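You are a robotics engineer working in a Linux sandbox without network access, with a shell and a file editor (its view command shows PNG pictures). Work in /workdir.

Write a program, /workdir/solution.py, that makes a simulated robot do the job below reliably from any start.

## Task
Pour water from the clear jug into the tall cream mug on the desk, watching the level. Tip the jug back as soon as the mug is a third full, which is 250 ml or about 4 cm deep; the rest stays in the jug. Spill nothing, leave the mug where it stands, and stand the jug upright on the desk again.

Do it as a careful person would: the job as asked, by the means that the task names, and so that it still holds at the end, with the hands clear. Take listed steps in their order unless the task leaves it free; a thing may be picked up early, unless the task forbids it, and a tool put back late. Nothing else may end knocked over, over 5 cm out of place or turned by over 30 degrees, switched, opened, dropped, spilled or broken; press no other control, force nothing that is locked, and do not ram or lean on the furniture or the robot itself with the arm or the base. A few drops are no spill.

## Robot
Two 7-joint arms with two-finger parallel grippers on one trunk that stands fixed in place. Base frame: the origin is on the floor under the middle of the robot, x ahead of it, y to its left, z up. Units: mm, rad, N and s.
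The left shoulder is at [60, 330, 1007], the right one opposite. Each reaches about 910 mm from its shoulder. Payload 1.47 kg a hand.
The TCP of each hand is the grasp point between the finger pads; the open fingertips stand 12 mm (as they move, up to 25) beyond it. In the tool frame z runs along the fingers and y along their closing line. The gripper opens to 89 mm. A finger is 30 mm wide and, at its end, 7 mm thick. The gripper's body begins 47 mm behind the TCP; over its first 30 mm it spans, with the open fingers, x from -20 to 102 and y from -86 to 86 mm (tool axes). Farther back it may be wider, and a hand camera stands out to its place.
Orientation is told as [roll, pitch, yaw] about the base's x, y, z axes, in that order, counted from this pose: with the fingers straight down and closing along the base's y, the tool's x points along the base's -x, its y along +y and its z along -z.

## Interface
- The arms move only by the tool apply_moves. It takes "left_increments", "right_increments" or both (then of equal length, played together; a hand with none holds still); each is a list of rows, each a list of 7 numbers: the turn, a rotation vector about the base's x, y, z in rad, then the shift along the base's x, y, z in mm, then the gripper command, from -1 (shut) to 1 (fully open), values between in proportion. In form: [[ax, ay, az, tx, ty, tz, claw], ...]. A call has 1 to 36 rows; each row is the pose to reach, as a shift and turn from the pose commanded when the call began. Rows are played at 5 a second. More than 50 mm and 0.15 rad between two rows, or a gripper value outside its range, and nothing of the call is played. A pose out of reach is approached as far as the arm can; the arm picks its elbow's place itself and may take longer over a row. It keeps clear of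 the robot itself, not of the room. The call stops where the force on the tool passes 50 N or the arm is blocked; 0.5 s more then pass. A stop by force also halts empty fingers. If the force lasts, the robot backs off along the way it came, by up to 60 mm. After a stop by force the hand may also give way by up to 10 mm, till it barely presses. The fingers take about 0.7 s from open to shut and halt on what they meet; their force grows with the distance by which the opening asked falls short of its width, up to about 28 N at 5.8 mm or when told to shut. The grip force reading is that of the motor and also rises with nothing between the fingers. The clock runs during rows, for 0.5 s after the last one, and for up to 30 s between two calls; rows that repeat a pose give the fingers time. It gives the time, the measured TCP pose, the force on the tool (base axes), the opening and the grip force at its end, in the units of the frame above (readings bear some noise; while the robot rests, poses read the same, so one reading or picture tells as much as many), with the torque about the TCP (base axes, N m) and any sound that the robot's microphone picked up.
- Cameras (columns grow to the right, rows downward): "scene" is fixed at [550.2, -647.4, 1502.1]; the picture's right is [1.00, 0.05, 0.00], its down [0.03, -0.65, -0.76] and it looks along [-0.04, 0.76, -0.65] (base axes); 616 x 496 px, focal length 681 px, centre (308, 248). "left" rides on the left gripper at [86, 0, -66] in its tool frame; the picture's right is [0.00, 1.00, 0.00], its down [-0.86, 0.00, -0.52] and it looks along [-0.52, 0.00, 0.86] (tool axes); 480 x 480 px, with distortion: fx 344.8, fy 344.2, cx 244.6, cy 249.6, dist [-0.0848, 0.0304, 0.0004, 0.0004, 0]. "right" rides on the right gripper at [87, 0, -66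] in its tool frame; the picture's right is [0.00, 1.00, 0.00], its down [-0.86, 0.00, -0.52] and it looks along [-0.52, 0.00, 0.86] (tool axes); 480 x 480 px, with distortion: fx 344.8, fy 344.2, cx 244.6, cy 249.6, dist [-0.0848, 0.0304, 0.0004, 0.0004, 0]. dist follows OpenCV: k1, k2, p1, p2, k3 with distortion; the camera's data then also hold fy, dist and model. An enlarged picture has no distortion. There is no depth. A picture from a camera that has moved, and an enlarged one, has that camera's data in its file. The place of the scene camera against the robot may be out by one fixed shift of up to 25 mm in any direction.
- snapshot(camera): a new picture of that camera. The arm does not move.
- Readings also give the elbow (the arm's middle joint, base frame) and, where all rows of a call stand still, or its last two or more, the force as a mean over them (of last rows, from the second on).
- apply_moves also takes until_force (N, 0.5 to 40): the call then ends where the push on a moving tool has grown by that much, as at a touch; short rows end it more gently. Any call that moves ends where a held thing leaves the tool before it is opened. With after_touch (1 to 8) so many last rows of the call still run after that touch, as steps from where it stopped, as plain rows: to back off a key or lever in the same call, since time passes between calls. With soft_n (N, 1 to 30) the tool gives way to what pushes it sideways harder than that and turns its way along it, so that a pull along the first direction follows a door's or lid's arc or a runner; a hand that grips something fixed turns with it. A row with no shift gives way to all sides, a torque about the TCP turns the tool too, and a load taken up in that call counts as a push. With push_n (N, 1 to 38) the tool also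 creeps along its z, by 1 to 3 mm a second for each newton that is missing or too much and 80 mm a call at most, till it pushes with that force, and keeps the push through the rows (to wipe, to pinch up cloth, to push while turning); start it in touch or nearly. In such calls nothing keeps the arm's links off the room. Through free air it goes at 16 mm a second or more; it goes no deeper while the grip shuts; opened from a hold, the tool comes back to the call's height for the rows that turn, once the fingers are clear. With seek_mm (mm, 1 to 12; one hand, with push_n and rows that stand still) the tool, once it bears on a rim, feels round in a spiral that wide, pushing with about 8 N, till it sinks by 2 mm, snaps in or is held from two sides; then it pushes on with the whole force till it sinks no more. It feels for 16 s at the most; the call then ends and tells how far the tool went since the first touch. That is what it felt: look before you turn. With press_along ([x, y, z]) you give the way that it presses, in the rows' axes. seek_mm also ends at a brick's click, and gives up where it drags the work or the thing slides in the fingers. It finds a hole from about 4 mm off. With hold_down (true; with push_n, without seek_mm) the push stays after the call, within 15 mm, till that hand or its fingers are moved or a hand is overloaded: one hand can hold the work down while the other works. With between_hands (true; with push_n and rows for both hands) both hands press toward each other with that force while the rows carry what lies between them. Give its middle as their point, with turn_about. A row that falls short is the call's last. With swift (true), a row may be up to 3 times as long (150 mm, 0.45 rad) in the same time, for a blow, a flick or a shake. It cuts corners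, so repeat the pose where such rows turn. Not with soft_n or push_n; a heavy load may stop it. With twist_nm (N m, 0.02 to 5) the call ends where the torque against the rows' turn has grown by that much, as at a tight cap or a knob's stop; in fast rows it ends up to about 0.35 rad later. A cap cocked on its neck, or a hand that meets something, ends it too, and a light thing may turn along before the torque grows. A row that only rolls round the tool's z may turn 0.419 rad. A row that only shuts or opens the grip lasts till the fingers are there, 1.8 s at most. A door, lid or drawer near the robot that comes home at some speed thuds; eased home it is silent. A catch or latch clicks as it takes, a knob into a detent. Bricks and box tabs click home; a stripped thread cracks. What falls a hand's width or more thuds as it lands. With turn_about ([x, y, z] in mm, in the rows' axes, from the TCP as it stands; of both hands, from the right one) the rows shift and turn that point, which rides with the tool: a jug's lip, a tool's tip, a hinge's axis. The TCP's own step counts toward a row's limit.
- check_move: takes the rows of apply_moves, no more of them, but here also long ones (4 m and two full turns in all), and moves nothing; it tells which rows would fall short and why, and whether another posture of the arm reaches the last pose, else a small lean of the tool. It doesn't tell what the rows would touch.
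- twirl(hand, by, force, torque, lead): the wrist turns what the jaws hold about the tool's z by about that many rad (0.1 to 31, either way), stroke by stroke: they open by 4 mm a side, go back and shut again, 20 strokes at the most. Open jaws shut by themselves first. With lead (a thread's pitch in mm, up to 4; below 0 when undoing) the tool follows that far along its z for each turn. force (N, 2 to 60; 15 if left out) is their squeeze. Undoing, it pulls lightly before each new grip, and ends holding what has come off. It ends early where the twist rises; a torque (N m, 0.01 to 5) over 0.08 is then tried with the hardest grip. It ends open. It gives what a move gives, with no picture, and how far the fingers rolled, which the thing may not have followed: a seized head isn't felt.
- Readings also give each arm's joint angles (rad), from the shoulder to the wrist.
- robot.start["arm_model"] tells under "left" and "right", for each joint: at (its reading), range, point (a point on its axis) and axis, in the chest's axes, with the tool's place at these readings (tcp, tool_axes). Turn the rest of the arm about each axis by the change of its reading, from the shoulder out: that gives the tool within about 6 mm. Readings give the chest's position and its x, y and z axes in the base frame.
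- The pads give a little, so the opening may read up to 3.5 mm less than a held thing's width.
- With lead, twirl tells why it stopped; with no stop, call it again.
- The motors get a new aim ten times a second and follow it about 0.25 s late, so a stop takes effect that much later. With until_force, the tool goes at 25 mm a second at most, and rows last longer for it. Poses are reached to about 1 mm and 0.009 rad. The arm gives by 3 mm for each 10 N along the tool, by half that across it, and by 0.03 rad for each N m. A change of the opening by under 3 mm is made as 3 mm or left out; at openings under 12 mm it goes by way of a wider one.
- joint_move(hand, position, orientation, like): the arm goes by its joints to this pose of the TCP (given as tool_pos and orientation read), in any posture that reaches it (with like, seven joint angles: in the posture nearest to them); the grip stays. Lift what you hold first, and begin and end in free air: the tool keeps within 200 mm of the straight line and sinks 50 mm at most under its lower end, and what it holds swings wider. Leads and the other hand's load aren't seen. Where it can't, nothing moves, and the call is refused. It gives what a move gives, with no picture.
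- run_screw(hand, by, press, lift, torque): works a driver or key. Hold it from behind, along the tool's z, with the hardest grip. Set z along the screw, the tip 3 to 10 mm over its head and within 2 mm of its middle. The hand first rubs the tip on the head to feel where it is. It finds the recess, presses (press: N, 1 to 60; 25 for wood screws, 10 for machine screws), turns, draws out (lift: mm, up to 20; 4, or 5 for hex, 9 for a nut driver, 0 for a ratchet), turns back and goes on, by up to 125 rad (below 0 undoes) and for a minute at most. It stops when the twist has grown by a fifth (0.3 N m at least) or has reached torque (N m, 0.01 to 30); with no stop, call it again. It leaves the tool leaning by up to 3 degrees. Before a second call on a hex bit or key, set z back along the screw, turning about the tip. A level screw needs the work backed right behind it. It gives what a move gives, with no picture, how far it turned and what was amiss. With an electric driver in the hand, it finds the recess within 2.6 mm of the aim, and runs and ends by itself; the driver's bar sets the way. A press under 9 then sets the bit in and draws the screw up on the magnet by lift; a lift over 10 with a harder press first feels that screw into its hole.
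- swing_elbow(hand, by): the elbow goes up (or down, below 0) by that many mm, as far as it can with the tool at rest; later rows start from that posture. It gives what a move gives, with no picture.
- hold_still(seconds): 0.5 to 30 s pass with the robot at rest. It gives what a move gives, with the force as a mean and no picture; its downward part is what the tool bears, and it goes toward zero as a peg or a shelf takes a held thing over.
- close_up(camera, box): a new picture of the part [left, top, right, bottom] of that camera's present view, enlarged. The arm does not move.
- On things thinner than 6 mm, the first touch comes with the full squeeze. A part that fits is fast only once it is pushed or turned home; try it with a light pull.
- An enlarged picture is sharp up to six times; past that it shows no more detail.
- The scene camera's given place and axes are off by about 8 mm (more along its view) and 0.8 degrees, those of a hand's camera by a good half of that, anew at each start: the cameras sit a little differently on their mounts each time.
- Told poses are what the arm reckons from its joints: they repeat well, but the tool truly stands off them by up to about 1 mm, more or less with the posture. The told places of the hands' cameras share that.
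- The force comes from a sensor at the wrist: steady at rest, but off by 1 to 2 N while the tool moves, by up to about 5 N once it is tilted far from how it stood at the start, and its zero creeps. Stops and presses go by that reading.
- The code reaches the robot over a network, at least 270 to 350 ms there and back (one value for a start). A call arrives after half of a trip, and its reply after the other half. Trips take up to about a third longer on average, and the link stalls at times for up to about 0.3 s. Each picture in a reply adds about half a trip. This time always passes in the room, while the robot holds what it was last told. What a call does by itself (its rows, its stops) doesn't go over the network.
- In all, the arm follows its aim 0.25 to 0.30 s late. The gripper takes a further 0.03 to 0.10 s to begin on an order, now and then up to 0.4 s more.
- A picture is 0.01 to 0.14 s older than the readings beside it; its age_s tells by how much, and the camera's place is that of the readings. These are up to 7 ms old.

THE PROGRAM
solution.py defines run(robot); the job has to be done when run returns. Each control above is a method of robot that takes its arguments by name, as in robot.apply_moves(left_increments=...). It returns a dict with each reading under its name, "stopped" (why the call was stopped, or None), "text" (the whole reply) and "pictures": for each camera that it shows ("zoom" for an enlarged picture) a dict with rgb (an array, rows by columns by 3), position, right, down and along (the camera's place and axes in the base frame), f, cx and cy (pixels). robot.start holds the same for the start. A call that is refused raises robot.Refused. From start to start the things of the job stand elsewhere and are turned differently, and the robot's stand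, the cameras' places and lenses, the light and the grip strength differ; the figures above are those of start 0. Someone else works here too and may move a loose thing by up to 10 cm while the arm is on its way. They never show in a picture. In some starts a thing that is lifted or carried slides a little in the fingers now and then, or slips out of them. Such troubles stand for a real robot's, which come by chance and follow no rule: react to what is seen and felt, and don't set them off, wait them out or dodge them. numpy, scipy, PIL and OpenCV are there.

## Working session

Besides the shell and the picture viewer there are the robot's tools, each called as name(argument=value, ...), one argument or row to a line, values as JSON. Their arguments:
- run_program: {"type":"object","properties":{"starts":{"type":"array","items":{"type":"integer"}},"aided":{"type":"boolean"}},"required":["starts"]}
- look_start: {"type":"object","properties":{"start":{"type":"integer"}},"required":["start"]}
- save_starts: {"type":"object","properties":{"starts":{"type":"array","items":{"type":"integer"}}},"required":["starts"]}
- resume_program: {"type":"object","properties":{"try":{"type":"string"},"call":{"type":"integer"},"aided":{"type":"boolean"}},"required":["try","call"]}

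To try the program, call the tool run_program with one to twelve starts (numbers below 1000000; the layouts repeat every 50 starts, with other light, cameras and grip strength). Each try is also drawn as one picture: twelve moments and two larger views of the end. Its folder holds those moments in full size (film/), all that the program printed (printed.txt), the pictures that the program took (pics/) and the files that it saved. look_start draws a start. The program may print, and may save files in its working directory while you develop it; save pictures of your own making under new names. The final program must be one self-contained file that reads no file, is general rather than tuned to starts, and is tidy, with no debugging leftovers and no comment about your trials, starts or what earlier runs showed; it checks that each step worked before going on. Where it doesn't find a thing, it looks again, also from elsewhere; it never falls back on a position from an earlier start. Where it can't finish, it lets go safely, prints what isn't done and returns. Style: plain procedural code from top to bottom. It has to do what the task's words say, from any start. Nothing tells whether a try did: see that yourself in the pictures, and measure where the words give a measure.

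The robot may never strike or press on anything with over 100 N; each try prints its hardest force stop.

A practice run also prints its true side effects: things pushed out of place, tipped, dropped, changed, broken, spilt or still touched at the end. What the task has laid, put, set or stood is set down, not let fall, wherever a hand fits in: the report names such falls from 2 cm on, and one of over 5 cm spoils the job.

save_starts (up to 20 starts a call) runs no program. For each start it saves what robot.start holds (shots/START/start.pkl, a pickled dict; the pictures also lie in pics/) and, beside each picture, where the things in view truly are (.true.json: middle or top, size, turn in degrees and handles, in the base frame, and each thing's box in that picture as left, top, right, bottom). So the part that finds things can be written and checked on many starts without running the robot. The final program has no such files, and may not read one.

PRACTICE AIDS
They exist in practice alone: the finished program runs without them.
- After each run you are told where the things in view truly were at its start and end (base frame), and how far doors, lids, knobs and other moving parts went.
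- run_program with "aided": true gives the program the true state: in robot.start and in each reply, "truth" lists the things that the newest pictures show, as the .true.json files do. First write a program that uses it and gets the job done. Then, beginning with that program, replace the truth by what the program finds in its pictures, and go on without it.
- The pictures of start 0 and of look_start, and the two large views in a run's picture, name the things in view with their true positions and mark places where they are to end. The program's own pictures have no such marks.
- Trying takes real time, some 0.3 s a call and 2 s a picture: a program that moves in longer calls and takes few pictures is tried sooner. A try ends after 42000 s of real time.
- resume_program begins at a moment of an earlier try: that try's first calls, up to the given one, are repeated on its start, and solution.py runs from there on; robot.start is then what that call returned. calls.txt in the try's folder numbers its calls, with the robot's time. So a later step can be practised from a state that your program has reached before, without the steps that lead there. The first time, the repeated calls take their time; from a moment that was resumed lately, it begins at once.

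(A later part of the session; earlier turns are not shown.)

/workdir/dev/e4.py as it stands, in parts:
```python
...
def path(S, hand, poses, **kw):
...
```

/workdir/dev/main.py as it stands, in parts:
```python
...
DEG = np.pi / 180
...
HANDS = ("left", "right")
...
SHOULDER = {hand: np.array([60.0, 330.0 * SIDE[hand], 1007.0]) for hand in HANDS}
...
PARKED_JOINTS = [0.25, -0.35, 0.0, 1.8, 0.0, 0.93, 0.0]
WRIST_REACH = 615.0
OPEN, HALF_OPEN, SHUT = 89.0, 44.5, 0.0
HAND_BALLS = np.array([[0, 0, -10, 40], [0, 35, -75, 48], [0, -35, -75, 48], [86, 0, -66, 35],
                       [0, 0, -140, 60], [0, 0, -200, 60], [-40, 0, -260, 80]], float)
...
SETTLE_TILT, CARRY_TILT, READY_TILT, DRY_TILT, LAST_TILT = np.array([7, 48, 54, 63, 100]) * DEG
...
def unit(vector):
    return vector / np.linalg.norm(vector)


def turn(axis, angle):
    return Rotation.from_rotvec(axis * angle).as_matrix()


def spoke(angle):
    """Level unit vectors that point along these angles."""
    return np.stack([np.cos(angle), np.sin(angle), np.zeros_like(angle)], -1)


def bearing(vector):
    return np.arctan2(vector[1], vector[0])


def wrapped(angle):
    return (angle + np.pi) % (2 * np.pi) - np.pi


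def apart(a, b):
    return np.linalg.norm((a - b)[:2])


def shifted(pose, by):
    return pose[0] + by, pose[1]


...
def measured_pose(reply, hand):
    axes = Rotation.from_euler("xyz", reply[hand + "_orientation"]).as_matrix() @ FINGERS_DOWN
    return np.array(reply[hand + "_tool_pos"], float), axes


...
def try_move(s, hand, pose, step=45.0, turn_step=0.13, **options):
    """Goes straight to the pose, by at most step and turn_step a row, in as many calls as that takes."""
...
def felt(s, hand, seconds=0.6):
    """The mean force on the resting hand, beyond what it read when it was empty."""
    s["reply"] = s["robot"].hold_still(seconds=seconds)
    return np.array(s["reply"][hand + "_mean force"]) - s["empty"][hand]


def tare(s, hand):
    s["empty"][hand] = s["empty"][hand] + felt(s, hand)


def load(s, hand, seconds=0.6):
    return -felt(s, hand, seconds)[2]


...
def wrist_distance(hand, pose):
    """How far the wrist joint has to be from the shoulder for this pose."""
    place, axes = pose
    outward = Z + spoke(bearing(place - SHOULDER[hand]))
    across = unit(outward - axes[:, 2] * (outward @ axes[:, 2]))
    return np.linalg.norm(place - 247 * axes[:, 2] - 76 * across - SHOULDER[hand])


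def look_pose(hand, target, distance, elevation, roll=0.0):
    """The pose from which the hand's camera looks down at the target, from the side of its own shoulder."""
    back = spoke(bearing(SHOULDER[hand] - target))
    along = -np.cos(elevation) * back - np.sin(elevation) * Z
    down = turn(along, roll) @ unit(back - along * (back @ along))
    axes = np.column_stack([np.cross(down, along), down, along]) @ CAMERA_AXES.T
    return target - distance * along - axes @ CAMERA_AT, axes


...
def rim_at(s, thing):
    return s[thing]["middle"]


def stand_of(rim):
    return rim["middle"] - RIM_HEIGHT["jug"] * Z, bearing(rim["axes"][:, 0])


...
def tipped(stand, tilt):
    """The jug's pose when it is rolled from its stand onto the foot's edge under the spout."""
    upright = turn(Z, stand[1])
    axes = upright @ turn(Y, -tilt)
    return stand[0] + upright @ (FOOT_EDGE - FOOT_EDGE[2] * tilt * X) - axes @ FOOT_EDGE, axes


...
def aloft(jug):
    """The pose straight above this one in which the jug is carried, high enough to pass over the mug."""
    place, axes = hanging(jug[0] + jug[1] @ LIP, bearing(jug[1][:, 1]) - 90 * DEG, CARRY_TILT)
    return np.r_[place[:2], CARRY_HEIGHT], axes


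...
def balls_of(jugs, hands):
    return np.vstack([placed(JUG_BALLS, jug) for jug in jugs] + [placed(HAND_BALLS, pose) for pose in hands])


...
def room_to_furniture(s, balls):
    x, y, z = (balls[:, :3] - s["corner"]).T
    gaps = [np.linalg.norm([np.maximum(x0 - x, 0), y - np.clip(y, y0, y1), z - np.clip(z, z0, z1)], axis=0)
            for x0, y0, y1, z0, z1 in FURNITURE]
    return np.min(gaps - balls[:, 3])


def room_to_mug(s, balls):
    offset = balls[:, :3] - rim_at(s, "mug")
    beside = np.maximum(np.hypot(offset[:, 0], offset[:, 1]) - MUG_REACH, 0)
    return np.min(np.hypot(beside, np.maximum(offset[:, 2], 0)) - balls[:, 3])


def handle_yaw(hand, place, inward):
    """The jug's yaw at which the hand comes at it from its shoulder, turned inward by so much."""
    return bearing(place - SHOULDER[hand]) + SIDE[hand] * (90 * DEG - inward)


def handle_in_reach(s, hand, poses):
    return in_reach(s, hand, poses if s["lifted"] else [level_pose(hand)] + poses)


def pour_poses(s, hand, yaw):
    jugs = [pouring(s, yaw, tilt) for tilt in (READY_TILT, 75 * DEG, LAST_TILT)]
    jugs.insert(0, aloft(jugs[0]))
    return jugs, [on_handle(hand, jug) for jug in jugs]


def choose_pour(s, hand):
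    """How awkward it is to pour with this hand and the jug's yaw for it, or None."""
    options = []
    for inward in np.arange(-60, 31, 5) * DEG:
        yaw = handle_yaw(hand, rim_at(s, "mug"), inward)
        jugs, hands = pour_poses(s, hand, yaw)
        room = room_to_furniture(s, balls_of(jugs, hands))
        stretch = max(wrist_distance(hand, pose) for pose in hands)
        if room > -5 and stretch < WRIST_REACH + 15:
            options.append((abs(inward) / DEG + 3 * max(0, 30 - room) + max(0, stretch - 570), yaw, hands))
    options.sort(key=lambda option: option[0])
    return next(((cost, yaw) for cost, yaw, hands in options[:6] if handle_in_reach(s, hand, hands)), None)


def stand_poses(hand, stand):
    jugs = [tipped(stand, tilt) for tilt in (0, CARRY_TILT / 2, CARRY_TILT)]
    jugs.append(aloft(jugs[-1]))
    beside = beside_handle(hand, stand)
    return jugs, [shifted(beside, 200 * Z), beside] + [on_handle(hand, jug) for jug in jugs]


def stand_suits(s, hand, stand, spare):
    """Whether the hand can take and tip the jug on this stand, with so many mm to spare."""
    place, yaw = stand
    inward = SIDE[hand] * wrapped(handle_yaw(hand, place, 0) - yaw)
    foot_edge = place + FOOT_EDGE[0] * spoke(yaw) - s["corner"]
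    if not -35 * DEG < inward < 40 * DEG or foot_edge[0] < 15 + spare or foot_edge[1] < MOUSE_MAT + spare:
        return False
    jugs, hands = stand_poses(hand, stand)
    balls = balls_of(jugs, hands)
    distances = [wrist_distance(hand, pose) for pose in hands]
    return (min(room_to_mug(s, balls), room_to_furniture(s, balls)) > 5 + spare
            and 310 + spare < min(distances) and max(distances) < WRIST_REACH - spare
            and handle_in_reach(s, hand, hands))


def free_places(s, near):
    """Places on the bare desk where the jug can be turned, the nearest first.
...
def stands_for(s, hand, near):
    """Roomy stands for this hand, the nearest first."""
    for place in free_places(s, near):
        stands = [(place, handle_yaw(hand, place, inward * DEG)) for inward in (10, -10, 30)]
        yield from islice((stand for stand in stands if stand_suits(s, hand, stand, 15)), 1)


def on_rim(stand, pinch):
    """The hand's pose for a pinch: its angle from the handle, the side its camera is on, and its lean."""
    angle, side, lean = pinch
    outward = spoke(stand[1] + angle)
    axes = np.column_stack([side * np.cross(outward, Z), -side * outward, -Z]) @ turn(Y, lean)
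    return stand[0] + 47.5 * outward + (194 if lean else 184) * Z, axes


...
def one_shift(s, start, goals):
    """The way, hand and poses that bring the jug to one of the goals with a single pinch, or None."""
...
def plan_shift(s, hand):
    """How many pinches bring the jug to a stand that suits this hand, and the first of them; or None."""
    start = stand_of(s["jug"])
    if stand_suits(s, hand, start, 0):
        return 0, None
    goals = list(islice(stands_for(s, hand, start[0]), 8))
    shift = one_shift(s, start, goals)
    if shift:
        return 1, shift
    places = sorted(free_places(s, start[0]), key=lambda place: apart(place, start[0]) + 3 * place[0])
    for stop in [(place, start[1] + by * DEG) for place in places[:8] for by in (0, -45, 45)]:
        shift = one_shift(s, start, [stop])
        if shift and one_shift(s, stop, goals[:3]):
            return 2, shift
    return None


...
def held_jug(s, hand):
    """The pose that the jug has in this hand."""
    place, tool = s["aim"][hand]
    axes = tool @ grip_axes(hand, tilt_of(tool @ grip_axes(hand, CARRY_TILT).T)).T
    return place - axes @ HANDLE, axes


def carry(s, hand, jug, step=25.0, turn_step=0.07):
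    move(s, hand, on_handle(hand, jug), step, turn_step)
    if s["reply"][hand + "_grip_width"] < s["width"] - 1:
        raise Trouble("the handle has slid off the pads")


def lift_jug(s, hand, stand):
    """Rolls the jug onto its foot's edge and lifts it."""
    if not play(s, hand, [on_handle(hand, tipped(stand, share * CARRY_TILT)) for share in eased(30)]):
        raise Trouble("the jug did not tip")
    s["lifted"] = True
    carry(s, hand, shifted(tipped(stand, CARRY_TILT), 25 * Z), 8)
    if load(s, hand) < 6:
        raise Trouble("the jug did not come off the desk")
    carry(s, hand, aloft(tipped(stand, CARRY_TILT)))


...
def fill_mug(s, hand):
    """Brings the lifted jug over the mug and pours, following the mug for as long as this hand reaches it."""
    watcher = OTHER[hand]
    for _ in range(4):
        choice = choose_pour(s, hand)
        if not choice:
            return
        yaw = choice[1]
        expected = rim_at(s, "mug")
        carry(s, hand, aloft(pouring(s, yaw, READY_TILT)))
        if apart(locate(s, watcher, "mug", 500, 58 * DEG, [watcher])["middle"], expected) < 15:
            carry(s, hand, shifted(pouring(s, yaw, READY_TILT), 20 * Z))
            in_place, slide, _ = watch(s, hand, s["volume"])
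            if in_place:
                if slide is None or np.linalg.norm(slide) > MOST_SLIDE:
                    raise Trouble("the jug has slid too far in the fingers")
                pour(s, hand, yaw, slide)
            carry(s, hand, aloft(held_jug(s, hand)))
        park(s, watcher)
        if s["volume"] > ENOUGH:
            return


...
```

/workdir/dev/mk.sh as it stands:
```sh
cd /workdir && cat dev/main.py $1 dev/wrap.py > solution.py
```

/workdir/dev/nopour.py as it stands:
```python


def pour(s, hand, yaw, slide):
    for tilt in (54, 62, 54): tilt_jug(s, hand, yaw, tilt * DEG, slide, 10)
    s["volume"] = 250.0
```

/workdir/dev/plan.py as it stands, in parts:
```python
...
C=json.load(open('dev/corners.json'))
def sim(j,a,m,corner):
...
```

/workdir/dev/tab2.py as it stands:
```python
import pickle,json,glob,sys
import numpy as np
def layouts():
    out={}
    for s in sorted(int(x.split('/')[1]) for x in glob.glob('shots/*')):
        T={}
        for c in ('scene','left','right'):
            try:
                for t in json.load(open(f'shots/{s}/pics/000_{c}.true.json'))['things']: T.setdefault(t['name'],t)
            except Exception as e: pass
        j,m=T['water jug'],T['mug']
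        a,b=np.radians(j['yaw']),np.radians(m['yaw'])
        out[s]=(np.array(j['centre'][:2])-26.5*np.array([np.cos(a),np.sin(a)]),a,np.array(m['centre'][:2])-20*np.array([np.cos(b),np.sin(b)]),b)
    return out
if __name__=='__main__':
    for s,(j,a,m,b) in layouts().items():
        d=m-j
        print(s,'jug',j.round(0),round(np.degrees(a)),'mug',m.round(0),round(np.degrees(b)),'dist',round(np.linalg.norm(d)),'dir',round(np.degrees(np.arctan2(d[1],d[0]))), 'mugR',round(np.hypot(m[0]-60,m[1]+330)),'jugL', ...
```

```bash
cd /workdir && cat > dev/x20.py <<'EOF'


def run(robot):
    np.set_printoptions(precision=1, suppress=True)
    h = "right"
    s = {"robot": robot, "reply": robot.start, "aim": {k: measured_pose(robot.start, k) for k in HANDS}, "grip": {"left": OPEN, "right": SHUT},
         "empty": {k: np.zeros(3) for k in HANDS}}
    def tell(n):
        r = s["reply"]; print(n, r["time"], r["right_tool_pos"], "reach %.0f" % apart(np.array(r["right_tool_pos"]), SHOULDER[h]), r["right_joint angles"][1], r["right_ft_force"][2], str(r["stopped"])[:50])
    low = s["aim"][h]; tell("start")
    for k in range(4):
        felt(s, h, 15); tell("hold")
    inward = -spoke(bearing(low[0] - SHOULDER[h]))
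    for step in (6, 12, 25, 40):
        try_move(s, h, shifted(low, 110 * Z), step); tell("up %d" % step)
        felt(s, h, 1.5); tell(" hold")
        if s["aim"][h][0][2] < low[0][2] + 100: felt(s, h, 6); tell(" hold")
        try_move(s, h, low, 15); tell("down")
    for out in (10, 20, 30):
        try_move(s, h, shifted(low, 20 * Z - out * inward), 10); tell("out %d" % out)
        felt(s, h, 8); tell(" hold")
        try_move(s, h, shifted(low, 90 * Z - out * inward), 20); tell(" up")
        felt(s, h, 1.5); tell(" hold")
EOF
cat dev/main.py dev/x20.py > solution.py
```

```text
(no output)
```

resume_program(
  try="runs/039_start179",
  call=70,
  aided=true,
)

```text
start 179: the program ran to its end; ended at 287 s after 31 calls; force stops 0; side effects: water jug tipped; picture: runs/040_start179/film.png
truly, at the start (base frame, mm): water jug middle [641.0, -263.0, 845.0], turned -51.0 degrees; mug middle [610.0, 299.0, 808.0], turned -145.0 degrees
truly, at the end (base frame, mm): water jug middle [747.0, 213.0, 886.0], turned -42.0 degrees; mug middle [609.0, 300.0, 808.0], turned -145.0 degrees; tablet computer middle [857.0, -23.0, 841.0], turned -89.0 degrees; far screen middle [1012.0, 167.0, 1136.0], turned -74.0 degrees; little desk lamp middle [898.0, 460.0, 1017.0], turned 0.0 degrees; little desk lamp power button middle [960.0, 448.0, 971.0], slid to -0.0 (shut 0.0, open 3.0); far screen power cord middle [1143.0, 206.0, 883.0]; little desk lamp power cord middle [1065.0, 490.0, 908.0]
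truly, parts that move: audio interface monitor knob turns from 0 (shut) to 270 (open) degrees: 135 at the start, 135 to 135 on the way, 135 at the end; audio interface phantom switch turns from 0 (shut) to 50 (open) degrees: -0 at the start, -0 to -0 on the way, -0 at the end; audio interface gain knob turns from 0 (shut) to 270 (open) degrees: 0 at the start, 0 to 0 on the way, 0 at the end; little desk lamp power button slides from 0 (shut) to 3 (open) mm: -0 at the start, -0 to -0 on the way, -0 at the end
start 119.2 [741.3, 179.4, 1004.4] reach 851 1.129 -14.0 None
hold 135.1 [741.4, 179.4, 1004.4] reach 851 1.129 -14.0 None
hold 150.9 [741.4, 179.4, 1004.4] reach 851 1.129 -14.0 None
hold 166.8 [741.4, 179.4, 1004.4] reach 851 1.129 -14.1 None
hold 182.7 [741.4, 179.4, 1004.4] reach 851 1.129 -13.8 None
up 6 189.6 [742.6, 179.8, 1114.8] reach 852 0.934 -14.0 None
 hold 191.9 [742.6, 179.9, 1114.7] reach 852 0.935 -14.0 None
down 195.2 [741.6, 179.4, 1004.0] reach 851 1.129 -14.0 None
up 12 198.7 [746.2, 183.0, 991.8] reach 857 1.08 -11.5 stopped in row 14 (right hand): the arm was blocke
 hold 201.1 [745.8, 182.5, 984.7] reach 856 1.087 -13.5 None
 hold 208.0 [745.8, 182.5, 984.7] reach 856 1.086 -13.6 None
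down 209.5 [740.9, 178.9, 997.1] reach 850 1.134 -13.3 None
up 25 211.8 [744.6, 180.1, 971.3] reach 854 1.1 -11.4 stopped in row 7 (right hand): the arm was blocked
 hold 214.2 [743.9, 181.0, 971.5] reach 854 1.098 -12.7 None
 hold 221.1 [743.9, 180.9, 971.5] reach 854 1.098 -12.6 None
down 223.6 [741.2, 181.1, 1003.9] reach 852 1.126 -13.9 None
up 40 225.7 [745.4, 183.5, 980.9] reach 856 1.094 -10.6 stopped in row 5 (right hand): the arm was blocked
 hold 228.1 [744.8, 183.2, 973.1] reach 856 1.1 -13.6 None
 hold 234.9 [744.8, 183.2, 973.1] reach 856 1.1 -13.6 None
down 236.5 [741.1, 180.4, 997.6] reach 851 1.138 -13.2 None
out 10 239.0 [749.0, 185.7, 1016.1] reach 861 1.143 -13.6 None
 hold 247.9 [749.0, 185.7, 1012.5] reach 861 1.147 -13.7 None
 up 250.4 [751.3, 186.6, 971.6] reach 863 1.145 -13.0 stopped in row 6 (right hand): the arm was blocked
 hold 252.8 [751.4, 186.9, 971.4] reach 863 1.145 -12.4 None
out 20 255.6 [757.6, 192.8, 1005.3] reach 872 1.215 -13.6 None
 hold 264.4 [756.7, 192.1, 972.2] reach 871 1.257 -12.9 None
 up 266.6 [760.0, 194.9, 971.5] reach 875 1.218 -10.9 stopped in row 6 (right hand): the arm was blocked
 hold 269.0 [760.8, 193.9, 969.8] reach 875 1.22 -10.0 None
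out 30 272.2 [765.6, 195.9, 969.6] reach 880 1.319 -9.8 stopped in row 9 (right hand): the arm was blocked
 hold 281.1 [765.7, 195.8, 969.1] reach 880 1.319 -9.7 None
 up 284.1 [766.9, 198.8, 968.6] reach 883 1.269 -9.5 stopped in row 10 (right hand): the arm was blocke
 hold 286.5 [767.2, 198.6, 968.1] reach 883 1.269 -9.8 None
```

```bash
cd /workdir && cat > dev/torq.py <<'EOF'
import pickle,glob,sys
sys.path.insert(0,'dev')
from main import *
def torque(r,h,L):
    p,ax=measured_pose(r,h); q=r[h+'_joint angles']; S=SHOULDER[h]; E=np.array(r[h+'_elbow'])
    az=spoke(np.array(q[0]))
    if az@(E-S)<0: az=-az
    F=p-247*ax[:,2]
    jug=held_jug({'aim':{h:(p,ax)}},h); C=jug[0]+jug[1]@[-10,0,75]
    W=F-76*unit((F-E)-ax[:,2]*((F-E)@ax[:,2]))*0
    m=[(1.9,S+0.1*(E-S)),(1.64,S+0.85*(E-S)),(1.73,E+0.3*(W-E)),(1.32,E+0.85*(W-E)),(1.33,W+20*ax[:,2]),(1.5,p-110*ax[:,2])]
    return (sum(9.81*k*((x-S)@az) for k,x in m)+L*((C-S)@az))/1000
if __name__=='__main__':
    out=[]
    for f in sorted(glob.glob('runs/03[0-9]_*/log.pkl')+sys.argv[1:]):
        try: L=pickle.load(open(f,'rb'))
        except Exception: continue
        best={}; tare={}; loads=[]
        for n,r in L:
            if 'time' not in r: continue
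            for h in HANDS:
                if 'take_handle' in n: tare[h]=r[h+'_ft_force'][2] if r[h+'_grip_width']>30 else tare.get(h,0)
                elif 'shift' not in n and r[h+'_grip_width']<20 and r[h+'_ft_force'][2]<-8:
                    w=tare.get(h,0)-r[h+'_ft_force'][2]; loads.append(w)
                    t=torque(r,h,w); p=np.array(r[h+'_tool_pos'])
                    if t>best.get('t',0): best=dict(t=t,d=apart(p,SHOULDER[h]),w=w,n=n,h=h,z=p[2])
        if best: out.append((round(best['t'],1),round(best['d']),round(best['z']),round(np.median(loads[:5]),1),best['n'],best['h'],f[5:-8]))
    out.sort(reverse=True)
    for o in out[:20]: print(*o)
    print([float(o[0]) for o in out[20:]]); print('loads',np.percentile([o[3] for o in out],[0,10,50,90,100]))
EOF
python dev/torq.py
```

```text
50.7 858 1020 13.5 053_start right 039_start179
48.9 852 1006 13.5 050_pour right 038_start179
48.6 849 1005 13.4 052_pour right 035_start79
47.6 839 1018 13.1 055_pour right 036_start129
41.6 747 1005 13.5 101_pour right 031_start62
41.2 749 1015 13.3 102_pour right 036_start112
41.1 745 1005 13.3 132_pour left 037_start156
41.0 738 1006 13.3 120_pour right 037_start154
40.9 755 1005 13.4 103_pour left 035_start75
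40.2 740 1005 13.5 102_pour left 036_start101
40.2 740 1005 13.3 101_pour left 035_start51
40.0 727 1006 13.4 051_pour left 038_start206
39.8 717 1005 13.2 157_pour left 035_start57
39.5 716 1006 13.3 099_pour left 039_start57
39.4 715 1004 13.5 235_pour left 030_start57
39.0 707 1006 13.0 102_pour left 036_start107
38.7 708 1014 13.3 124_pour left 031_start73
38.7 708 1005 13.5 115_pour right 037_start150
38.2 693 1016 13.2 101_pour right 031_start66
38.1 705 1014 13.4 146_pour left 039_start177
[38.0, 38.0, 37.9, 37.8, 37.8, 37.7, 37.7, 37.6, 37.6, 37.4, 37.3, 37.2, 37.1, 37.1, 37.0, 37.0, 37.0, 36.9, 36.8, 36.8, 36.8, 36.4, 36.0, 36.0, 35.9, 35.5, 35.4, 35.4, 35.4, 35.3, 35.2, 35.2, 34.7, 34.5, 34.5, 34.3, 33.8, 33.5, 30.1, 30.0, 29.8, 29.8, 29.5, 29.3, 29.2, 29.2, 28.8, 28.7, 28.6, 25.6, 11.4]
loads [ 8.1 13.1 13.3 13.5 13.7]
```

```bash
cd /workdir && sed -i 's/az=spoke(np.array(q\[0\]))/az=spoke(np.array(-SIDE[h]*q[0]))/' dev/torq.py && python dev/torq.py
```

```text
50.7 858 1020 13.5 053_start right 039_start179
48.9 852 1006 13.5 050_pour right 038_start179
48.6 849 1005 13.4 052_pour right 035_start79
48.0 836 951 13.3 089_start left 036_start118
48.0 835 977 13.7 121_start left 031_start68
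47.8 836 977 13.1 115_start left 037_start169
47.7 834 976 13.1 090_start left 039_start68
47.6 839 1018 13.1 055_pour right 036_start129
46.9 822 951 13.3 089_start left 031_start69
46.8 820 947 13.1 091_start left 039_start175
46.8 819 951 13.4 091_start left 035_start75
46.6 821 977 13.0 091_start left 038_start175
46.6 806 952 13.5 224_start left 030_start57
46.5 818 977 13.0 092_start left 036_start107
46.4 813 951 13.2 147_start left 035_start57
46.3 811 951 13.4 125_start left 035_start68
46.2 810 947 13.3 089_start left 039_start57
46.0 806 952 13.6 041_start left 031_start70
45.8 804 948 13.2 089_start left 030_start2
45.5 757 976 13.3 068_start left 037_start156
[45.4, 45.4, 45.3, 44.4, 44.3, 44.1, 43.7, 43.4, 43.1, 42.8, 42.8, 42.1, 42.1, 41.9, 41.7, 41.6, 41.6, 41.2, 41.0, 40.8, 40.5, 40.1, 40.0, 40.0, 39.9, 39.8, 39.7, 39.2, 38.9, 38.7, 38.4, 38.3, 38.2, 38.0, 37.8, 37.3, 37.1, 37.1, 37.0, 36.9, 36.9, 36.8, 36.7, 36.4, 36.3, 36.0, 36.0, 35.9, 35.4, 34.5, 34.3]
loads [ 8.1 13.1 13.3 13.5 13.7]
```

```bash
cd /workdir && cat dev/plan.py; echo ------; cat dev/plan2.py; ls shots | tr '\n' ' '
```

```text
import sys; sys.path.insert(0,'dev')
import main,time,json
from main import *
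from tab2 import layouts
np.set_printoptions(precision=0,suppress=True)
main.in_reach=lambda *a:True
C=json.load(open('dev/corners.json'))
def sim(j,a,m,corner):
    s={'lifted':False,'corner':np.r_[corner,740.],'mug':{'middle':np.r_[m,875]},'jug':{'middle':np.r_[j,949],'axes':turn(Z,a)}}
    out=''
    for k in range(5):
        try:
            hand,shift=plan(s)
            if not shift:
                yaw=choose_pour(s,hand)[1]; jugs,hands=pour_poses(s,hand,yaw)
                out+=' POUR %s inward %.0f room %.0f stretch %.0f'%(hand,SIDE[hand]*wrapped(handle_yaw(hand,rim_at(s,'mug'),0)-yaw)/DEG,room_to_furniture(s,balls_of(jugs,hands)),max(wrist_distance(hand,p) for p in hands)); return k,out
            way,h,poses=shift
            out+=' | %s -> %s %.0f%s'%(h[0],way[-1][0][:2],way[-1][1]/DEG,' lean' if poses[0][1][2,2]>-0.99 else '')
            s['jug']={'middle':way[-1][0]+209*Z,'axes':turn(Z,way[-1][1])}
        except Trouble as t: return -1,out+' TROUBLE '+str(t)
    return -1,out+' LOOP'
if __name__=='__main__':
  for k,(j,a,m,b) in layouts().items():
    t=time.time(); o=sim(j,a,m,C[str(k)])[1]
    print(k,C[str(k)],j,round(a/DEG),m,o,'%.1fs'%(time.time()-t))
------
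import sys; sys.path.insert(0,'dev')
from plan import *
for k,(j,a,m,b) in layouts().items():
    s={'lifted':False,'corner':np.r_[C[str(k)],740.],'mug':{'middle':np.r_[m,875]},'jug':{'middle':np.r_[j,949],'axes':turn(Z,a)}}
    while True:
        hand,shift=plan(s)
        if not shift: break
        note_stand(s,shift[0][-1])
    s['lifted']=True
    here=aloft(pouring(s,choose_pour(s,hand)[1],READY_TILT))[0]
    st=list(stands_for(s,hand,here))
    print(k,hand,'mug',m,'here',here[:2],'old %.0f'%apart(here,rim_at(s,'jug')),len(st),[('%.0f'%apart(p,here),(p-s['corner'])[:2]) for p,y in st[:1]])
0 1 10 11 12 13 14 15 16 17 18 19 2 20 21 22 23 24 25 26 27 28 29 3 4 5 6 7 8 9 
```

```bash
cd /workdir && cp dev/main.py dev/main_v8.py && cat > dev/plan3.py <<'EOF'
import sys; sys.path.insert(0,'dev')
from plan import *
from multiprocessing import Pool
from collections import Counter
LAY=layouts(); keys=list(LAY)
def case(i):
    r=np.random.default_rng(i)
    if i<len(keys): j,a,m,b=LAY[keys[i]]; c=np.array(C[str(keys[i])])
    else:
        while True:
            k1,k2,k3=r.choice(keys,3); c=np.array(C[str(k3)])
            j=LAY[k1][0]-C[str(k1)]+c+r.normal(0,12,2); m=LAY[k2][2]-C[str(k2)]+c+r.normal(0,12,2); a=r.uniform(-np.pi,np.pi)
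            if np.linalg.norm(j-m)>215 and np.linalg.norm(j+110*spoke(np.array(a))[:2]-m)>120: break
    n,o=sim(j,a,m,c); return i,n,j,round(a/DEG),m,c,o
if __name__=='__main__':
    with Pool() as p: R=p.map(case,range(int(sys.argv[1])))
    print('known',[r[1] for r in R[:len(keys)]]); print(Counter(r[1] for r in R))
    for r in R:
        if r[1]<0 or r[1]>2: print(*r)
EOF
nproc; time python dev/plan3.py 400; python - <<'EOF'
p='dev/main.py'
t=open(p).read()
def rep(a,b):
    global t
    assert t.count(a)==1,a
    t=t.replace(a,b)
rep('''WRIST_REACH = 615.0
''','''WRIST_REACH = 615.0
LOADED_REACH = 815.0   # the full jug is near the payload: farther out the shoulder sags under it
''')
rep('''def look_pose(hand''','''def lever(hand, poses):
    """How far out from the shoulder these poses hold a load."""
    return max(apart(place, SHOULDER[hand]) for place, _ in poses)


def look_pose(hand''')
rep('''        if room > -5 and stretch < WRIST_REACH + 15:
''','''        if room > -5 and stretch < WRIST_REACH + 15 and lever(hand, hands) < LOADED_REACH:
''')
rep('''            and handle_in_reach(s, hand, hands))


def free_places''','''            and lever(hand, hands[-2:]) < LOADED_REACH - spare and handle_in_reach(s, hand, hands))


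def free_places''')
rep('''    carry(s, hand, aloft(tipped(stand, CARRY_TILT)))
''','''    carry(s, hand, aloft(tipped(stand, CARRY_TILT)), 12)
''')
rep('''            carry(s, hand, aloft(held_jug(s, hand)))
''','''            carry(s, hand, aloft(held_jug(s, hand)), 12)
''')
open(p,'w').write(t)
EOF
python dev/plan3.py 400
```

```text
2
known [1, 1, 1, 1, 1, 1, 1, 1, 1, 1, 1, 1, 1, 2, 1, 1, 1, 1, 1, 1, 0, 1, 1, 1, 1, 1, 1, 2, 1, 0]
Counter({1: 335, 2: 33, 0: 28, -1: 3, 3: 1})
89 -1 [ 758. -221.] 100 [794. 193.] [585 545]  TROUBLE neither hand can bring the jug to the mug
218 -1 [701. -34.] -105 [629. 359.] [535 645]  TROUBLE neither hand can bring the jug to the mug
351 3 [ 741. -129.] -116 [730. 244.] [585 545]  | r -> [ 665. -135.] -116 lean | r -> [ 665. -135.] -71 | r -> [ 665. -135.] 42 POUR left inward 0 room 56 stretch 463
371 -1 [645. -75.] -40 [922. 274.] [585 595]  TROUBLE neither hand can bring the jug to the mug
known [1, 1, 1, 1, 1, 1, 1, 1, 1, 1, 1, 1, 1, 2, 1, 1, 1, 1, 1, 1, 0, 1, 1, 1, 1, 1, 1, 2, 1, 1]
Counter({1: 337, 2: 36, 0: 23, -1: 4})
89 -1 [ 758. -221.] 100 [794. 193.] [585 545]  TROUBLE neither hand can bring the jug to the mug
218 -1 [701. -34.] -105 [629. 359.] [535 645]  TROUBLE neither hand can bring the jug to the mug
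265 -1 [ 638. -170.] -166 [915. 231.] [585 545]  TROUBLE neither hand can bring the jug to the mug
371 -1 [645. -75.] -40 [922. 274.] [585 595]  TROUBLE neither hand can bring the jug to the mug
real	1m12.391s
user	2m9.996s
sys	0m0.095s
```

```bash
cd /workdir && cat > dev/plan4.py <<'EOF'
import sys; sys.path.insert(0,'dev')
from plan3 import *
print('mug from corner',np.array([LAY[k][2]-C[str(k)] for k in keys]).T); print('jug',np.array([LAY[k][0]-C[str(k)] for k in keys]).T)
for i in map(int,sys.argv[1:]):
    _,n,j,a,m,c,o=case(i)
    s={'lifted':False,'corner':np.r_[c,740.],'mug':{'middle':np.r_[m,875]},'jug':{'middle':np.r_[j,949],'axes':turn(Z,a*DEG)}}
    print(i,'jug',j-c,a,'mug',m-c)
    st=stand_of(s['jug'])
    for h in HANDS:
        print('  ',h,'pour',choose_pour(s,h),'stands',len(list(stands_for(s,h,st[0]))),'shift',(plan_shift(s,h) or [None])[0])
    for pinch in product(np.array([-115, -90, -65, 65, 90, 115]) * DEG, (1, -1), (0, 30 * DEG)):
        p=on_rim(st,pinch); ps=[shifted(p,110*Z),p]
        for h in HANDS:
            tw=abs(wrapped(bearing(p[1][:,0])-bearing(p[0]-SHOULDER[h])))/DEG; w=max(wrist_distance(h,q) for q in ps); room=room_to_furniture(s,balls_of([],ps))
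            if w<650 and room>-15 and tw<(75 if pinch[2] else 160): print('      pinch',round(pinch[0]/DEG),pinch[1],round(pinch[2]/DEG),h,'twist %.0f wrist %.0f room %.0f'%(tw,w,room))
EOF
python dev/plan4.py 89 218 265 371 2>&1 | cut -c1-200 | head -90
```

```text
mug from corner [[ 175.  229.   71.  159.   97.   85.  208.  135.  138.  319.  218.  185.
   115.  272.  148.   48.  112.  198.  206.  165.  115.  309.  100.  227.
    43.  273.  149.  233.  147.   91.]
 [-609. -325. -491. -486. -519. -309. -329. -384. -367. -322. -300. -302.
  -537. -279. -323. -367. -636. -356. -313. -303. -280. -264. -523. -356.
  -389. -328. -606. -265. -425. -285.]]
jug [[ 151.  131.  144.  163.  163.   59.   86.   94.   82.   84.   66.  117.
    97.   98.   69.   92.  102.  159.  154.  160.  120.   54.   58.   66.
    90.  160.  162.  168.   70.   89.]
 [-810. -730. -848. -839. -807. -754. -614. -848. -773. -649. -523. -675.
  -804. -608. -653. -728. -847. -680. -896. -844. -705. -763. -702. -653.
  -839. -769. -858. -631. -663. -837.]]
89 jug [ 173. -766.] 100 mug [ 209. -352.]
   left pour (np.float64(14.999999999999998), np.float64(1.6482200444285628)) stands 10 shift None
   right pour None stands 58 shift None
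      pinch 65 1 0 right twist 64 wrist 648 room 134
      pinch 65 1 30 right twist 64 wrist 600 room 144
      pinch 65 -1 0 right twist 116 wrist 648 room 134
      pinch 90 1 0 right twist 91 wrist 644 room 134
      pinch 90 -1 0 right twist 89 wrist 644 room 134
      pinch 115 1 0 right twist 118 wrist 649 room 123
      pinch 115 -1 0 right twist 62 wrist 649 room 132
      pinch 115 -1 30 right twist 62 wrist 596 room 149
218 jug [ 166. -679.] -105 mug [  94. -286.]
   left pour (np.float64(0.0), np.float64(1.6211936560395683)) stands 32 shift None
   right pour None stands 59 shift 1
      pinch -115 1 30 right twist 22 wrist 552 room 153
      pinch -90 1 30 right twist 48 wrist 573 room 150
      pinch -90 -1 30 left twist 74 wrist 648 room 117
      pinch -65 1 0 right twist 74 wrist 646 room 141
      pinch -65 1 30 right twist 74 wrist 619 room 132
      pinch -65 -1 0 right twist 106 wrist 646 room 141
      pinch -65 -1 30 left twist 48 wrist 602 room 147
      pinch 65 -1 30 right twist 29 wrist 597 room 85
      pinch 90 -1 30 right twist 53 wrist 649 room 64
265 jug [  53. -715.] -166 mug [ 330. -314.]
   left pour None stands 48 shift 1
   right pour None stands 80 shift 1
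      pinch -115 1 0 right twist 30 wrist 611 room 159
      pinch -115 1 30 left twist 27 wrist 607 room 214
      pinch -115 1 30 right twist 30 wrist 503 room 214
      pinch -115 -1 0 right twist 150 wrist 611 room 179
      pinch -90 1 0 right twist 6 wrist 594 room 178
      pinch -90 1 30 left twist 53 wrist 632 room 234
      pinch -90 1 30 right twist 6 wrist 466 room 234
      pinch -65 1 0 right twist 19 wrist 576 room 210
      pinch -65 1 30 right twist 19 wrist 455 room 250
      pinch 65 1 0 right twist 158 wrist 574 room 197
      pinch 65 -1 0 right twist 22 wrist 574 room 175
      pinch 65 -1 30 right twist 22 wrist 456 room 231
      pinch 90 -1 0 right twist 3 wrist 592 room 158
      pinch 90 -1 30 right twist 3 wrist 463 room 212
      pinch 115 1 0 right twist 152 wrist 609 room 166
      pinch 115 -1 0 right twist 28 wrist 609 room 156
      pinch 115 -1 30 right twist 28 wrist 497 room 195
371 jug [  60. -670.] -40 mug [ 337. -321.]
   left pour None stands 57 shift 1
   right pour None stands 72 shift 0
      pinch -115 1 0 right twist 92 wrist 583 room 238
      pinch -115 -1 0 right twist 88 wrist 583 room 238
      pinch -115 -1 30 left twist 27 wrist 558 room 253
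      pinch -90 1 0 right twist 118 wrist 587 room 220
      pinch -90 -1 0 right twist 62 wrist 587 room 205
      pinch -90 -1 30 left twist 1 wrist 561 room 244
      pinch -90 -1 30 right twist 62 wrist 533 room 244
      pinch -65 1 0 right twist 145 wrist 600 room 194
      pinch -65 -1 0 right twist 35 wrist 600 room 173
      pinch -65 -1 30 left twist 23 wrist 592 room 228
      pinch -65 -1 30 right twist 35 wrist 497 room 228
      pinch 65 1 30 left twist 33 wrist 611 room 175
      pinch 90 1 30 left twist 9 wrist 571 room 188
      pinch 90 1 30 right twist 65 wrist 617 room 188
      pinch 115 1 30 left twist 16 wrist 556 room 205
      pinch 115 1 30 right twist 42 wrist 561 room 205
```

```bash
cd /workdir && python - <<'EOF'
p='dev/main.py'
t=open(p).read()
def rep(a,b):
    global t
    assert t.count(a)==1,a
    t=t.replace(a,b)
rep('''        if room > -5 and stretch < WRIST_REACH + 15 and lever(hand, hands) < LOADED_REACH:
            options.append((abs(inward) / DEG + 3 * max(0, 30 - room) + max(0, stretch - 570), yaw, hands))
''','''        strain = lever(hand, hands) - LOADED_REACH
        if room > -5 and stretch < WRIST_REACH + 15 and strain < 20:
            cost = abs(inward) / DEG + 3 * max(0, 30 - room) + max(0, stretch - 570) + 3 * max(0, strain + 30)
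            options.append((cost, yaw, hands))
''')
rep('''    for pinch in product(np.array([-115, -90, -65, 65, 90, 115]) * DEG, (1, -1), (0, 30 * DEG)):
''','''    for pinch in product(np.array([-120, -105, -90, -75, -60, 60, 75, 90, 105, 120]) * DEG, (1, -1), (0, 30 * DEG)):
''')
rep('''    for stop in [(place, start[1] + by * DEG) for place in places[:8] for by in (0, -45, 45)]:
        shift = one_shift(s, start, [stop])
        if shift and one_shift(s, stop, goals[:3]):
            return 2, shift
    return None
''','''    nearer = None
    for stop in [(place, start[1] + by * DEG) for place in places[:8] for by in (0, -45, 45)]:
        shift = one_shift(s, start, [stop])
        if shift and one_shift(s, stop, goals[:3]):
            return 2, shift
        if shift and not nearer and stop[0][0] < start[0][0] - 20:
            nearer = 4, shift
    return nearer
''')
open(p,'w').write(t)
EOF
grep -n "def plan_shift" -A22 dev/main.py; python dev/plan3.py 800; python -c "
import json,collections;print(collections.Counter(map(tuple,json.load(open('dev/corners.json')).values())))"
```

```text
764:def plan_shift(s, hand):
765-    """How many pinches bring the jug to a stand that suits this hand, and the first of them; or None."""
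766-    start = stand_of(s["jug"])
767-    if stand_suits(s, hand, start, 0):
768-        return 0, None
769-    goals = list(islice(stands_for(s, hand, start[0]), 8))
770-    shift = one_shift(s, start, goals)
771-    if shift:
772-        return 1, shift
773-    places = sorted(free_places(s, start[0]), key=lambda place: apart(place, start[0]) + 3 * place[0])
774-    nearer = None
775-    for stop in [(place, start[1] + by * DEG) for place in places[:8] for by in (0, -45, 45)]:
776-        shift = one_shift(s, start, [stop])
777-        if shift and one_shift(s, stop, goals[:3]):
778-            return 2, shift
779-        if shift and not nearer and stop[0][0] < start[0][0] - 20:
780-            nearer = 4, shift
781-    return nearer
782-
783-
784-def plan(s):
785-    """The hand that is to pour, and the shift that the jug needs first, if any."""
786-    options = []
known [1, 1, 1, 1, 1, 1, 1, 1, 1, 1, 1, 1, 1, 1, 1, 1, 1, 1, 1, 1, 0, 1, 1, 1, 1, 1, 1, 2, 1, 1]
Counter({1: 666, 2: 73, 0: 57, -1: 4})
371 -1 [645. -75.] -40 [922. 274.] [585 595]  TROUBLE neither hand can bring the jug to the mug
464 -1 [644. -59.] -128 [868. 316.] [585 595]  TROUBLE neither hand can bring the jug to the mug
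642 -1 [ 569. -272.] -79 [610. -29.] [485 595]  TROUBLE neither hand can bring the jug to the mug
699 -1 [616. -20.] 129 [881. 340.] [535 645]  TROUBLE neither hand can bring the jug to the mug
Counter({(535, 595): 9, (535, 645): 8, (485, 595): 5, (585, 595): 3, (585, 545): 3, (535, 545): 2})
```

```bash
cd /workdir && cat > dev/plan5.py <<'EOF'
import sys; sys.path.insert(0,'dev')
from plan3 import *
for i in map(int,sys.argv[1:]):
    _,n,j,a,m,c,o=case(i)
    s={'lifted':False,'corner':np.r_[c,740.],'mug':{'middle':np.r_[m,875]},'jug':{'middle':np.r_[j,949],'axes':turn(Z,a*DEG)}}
    print(i,'jug',j-c,a,'mug',m-c,'corner',c)
    st=stand_of(s['jug'])
    for h in HANDS:
        print('  ',h,'pour',choose_pour(s,h),'stands',[((p-s['corner'])[:2],round(y/DEG)) for p,y in stands_for(s,h,st[0])][:4],'shift',(plan_shift(s,h) or [None])[0])
        if not choose_pour(s,h):
            o=[]
            for inward in np.arange(-60,61,10)*DEG:
                jugs,hands=pour_poses(s,h,handle_yaw(h,rim_at(s,'mug'),inward))
                o.append('%.0f:%.0f/%.0f/%.0f'%(inward/DEG,room_to_furniture(s,balls_of(jugs,hands)),max(wrist_distance(h,p) for p in hands),lever(h,hands)))
            print('     ',*o)
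    for inward in (-30,-10,10,30):
        stand=(st[0],handle_yaw('right',st[0],inward*DEG)); jugs,hands=stand_poses('right',stand); b=balls_of(jugs,hands)
        print('      right in place',inward,'mug %.0f furn %.0f'%(room_to_mug(s,b),room_to_furniture(s,b)),np.array([wrist_distance('right',p) for p in hands]))
EOF
python dev/plan5.py 464 642 371 699| cut -c1-330
```

```text
464 jug [  59. -654.] -128 mug [ 283. -279.] corner [585 595]
   left pour (np.float64(45.08011625580389), np.float64(2.3383808456413595)) stands [(array([  80., -655.]), 47), (array([  80., -630.]), 49), (array([  80., -680.]), 46), (array([ 105., -655.]), 48)] shift None
   right pour None stands [(array([  80., -655.]), -56), (array([  80., -630.]), -54), (array([  80., -680.]), -58), (array([ 105., -655.]), -57)] shift 1
      -60:21/831/982 -50:-8/804/989 -40:-29/785/996 -30:-52/776/1005 -20:-50/774/1015 -10:-60/780/1026 0:-60/808/1051 10:-60/844/1082 20:-60/884/1111 30:-80/928/1138 40:-80/973/1161 50:-80/1019/1181 60:-80/1065/1197
      right in place -30 mug 159 furn 145 [302. 351. 405. 425. 471. 457.]
      right in place -10 mug 204 furn 148 [313. 363. 426. 418. 432. 413.]
      right in place 10 mug 254 furn 137 [369. 410. 468. 432. 412. 392.]
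      right in place 30 mug 282 furn 114 [456. 487. 528. 467. 413. 396.]
642 jug [  84. -867.] -79 mug [ 125. -624.] corner [485 595]
   left pour (np.float64(10.31730449661373), np.float64(1.166585340438019)) stands [] shift None
   right pour (np.float64(9.908780856285816), np.float64(-1.1570308638232152)) stands [] shift None
      right in place -30 mug -26 furn 99 [175. 251. 297. 307. 353. 334.]
      right in place -10 mug -32 furn 124 [184. 260. 316. 299. 311. 285.]
      right in place 10 mug -8 furn 139 [250. 307. 358. 314. 291. 262.]
      right in place 30 mug 34 furn 142 [345. 385. 417. 351. 294. 268.]
371 jug [  60. -670.] -40 mug [ 337. -321.] corner [585 595]
   left pour None stands [(array([  80., -680.]), 46), (array([  80., -655.]), 47), (array([  80., -705.]), 44), (array([  80., -630.]), 49)] shift 1
      -60:2/664/811 -50:-5/635/818 -40:-12/616/826 -30:-16/605/835 -20:-31/604/845 -10:-60/609/855 0:-60/642/883 10:-60/678/914 20:-60/720/942 30:-60/764/969 40:-60/809/992 50:-60/856/1011 60:-60/901/1027
   right pour None stands [(array([  80., -680.]), -58), (array([  80., -655.]), -56), (array([  80., -705.]), -60), (array([  80., -630.]), -54)] shift 0
      -60:-19/849/1000 -50:-37/821/1007 -40:-60/803/1014 -30:-60/794/1023 -20:-60/792/1033 -10:-60/798/1044 0:-60/825/1068 10:-60/861/1099 20:-80/902/1129 30:-80/945/1156 40:-80/990/1179 50:-80/1036/1199 60:-80/1083/1215
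      right in place -30 mug 179 furn 143 [297. 346. 400. 419. 466. 452.]
      right in place -10 mug 227 furn 147 [307. 358. 422. 413. 426. 408.]
      right in place 10 mug 275 furn 138 [363. 405. 463. 427. 407. 386.]
      right in place 30 mug 292 furn 114 [451. 482. 523. 462. 408. 390.]
699 jug [  81. -665.] 129 mug [ 346. -305.] corner [535 645]
   left pour None stands [(array([  80., -655.]), 49), (array([  80., -680.]), 47), (array([ 105., -655.]), 50), (array([ 105., -680.]), 48)] shift 1
      -60:-10/623/769 -50:-11/594/776 -40:-16/574/783 -30:-16/563/792 -20:-32/562/802 -10:-60/568/813 0:-60/601/841 10:-60/638/872 20:-60/680/901 30:-60/724/927 40:-60/769/950 50:-60/816/969 60:-60/861/985
   right pour None stands [(array([  80., -655.]), -50), (array([  80., -680.]), -52), (array([ 105., -655.]), -51), (array([ 105., -680.]), -53)] shift 2
      -60:-30/856/1007 -50:-59/828/1014 -40:-60/810/1022 -30:-60/801/1031 -20:-60/800/1040 -10:-60/805/1051 0:-60/832/1075 10:-60/868/1107 20:-80/909/1136 30:-80/952/1163 40:-80/997/1186 50:-80/1043/1206 60:-80/1089/1222
      right in place -30 mug 187 furn 125 [295. 345. 399. 418. 465. 450.]
      right in place -10 mug 237 furn 126 [306. 357. 420. 411. 425. 406.]
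      right in place 10 mug 282 furn 112 [362. 404. 462. 426. 406. 385.]
      right in place 30 mug 293 furn 86 [450. 481. 522. 461. 407. 389.]
```

```bash
cd /workdir && python - <<'EOF'
p='dev/main.py'
t=open(p).read()
def rep(a,b):
    global t
    assert t.count(a)==1,a
    t=t.replace(a,b)
rep('if room > -5 and stretch','if room > -12 and stretch')
rep('for by in (0, -45, 45)]:','for by in (0, -45, 45, -90, 90)]:')
rep('''    """Roomy stands for this hand, the nearest first."""
    for place in free_places(s, near):
        stands = [(place, handle_yaw(hand, place, inward * DEG)) for inward in (10, -10, 30)]
        yield from islice((stand for stand in stands if stand_suits(s, hand, stand, 15)), 1)
''','''    """Stands for this hand, the nearest first: roomy ones, and after them tight ones."""
    for spare, inwards in ((15, (10, -10, 30)), (6, (20, 0, 35))):
        for place in free_places(s, near):
            stands = [(place, handle_yaw(hand, place, inward * DEG)) for inward in inwards]
            yield from islice((stand for stand in stands if stand_suits(s, hand, stand, spare)), 1)
''')
rep('''    """How many pinches bring the jug to a stand that suits this hand, and the first of them; or None."""''','''    """About how many pinches bring the jug to a stand that suits this hand, and the first of them; or None."""''')
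rep('nearer = 4, shift','nearer = 3, shift')
open(p,'w').write(t)
EOF
python dev/plan3.py 1500
```

```text
known [1, 1, 1, 1, 1, 1, 1, 1, 1, 1, 1, 1, 1, 1, 1, 1, 1, 1, 1, 1, 0, 1, 1, 1, 1, 1, 1, 2, 1, 1]
Counter({1: 1252, 2: 134, 0: 114})
```

```bash
cd /workdir && sh dev/mk.sh "dev/nopour.py" && python -c "import solution"
```

```text
(no output)
```

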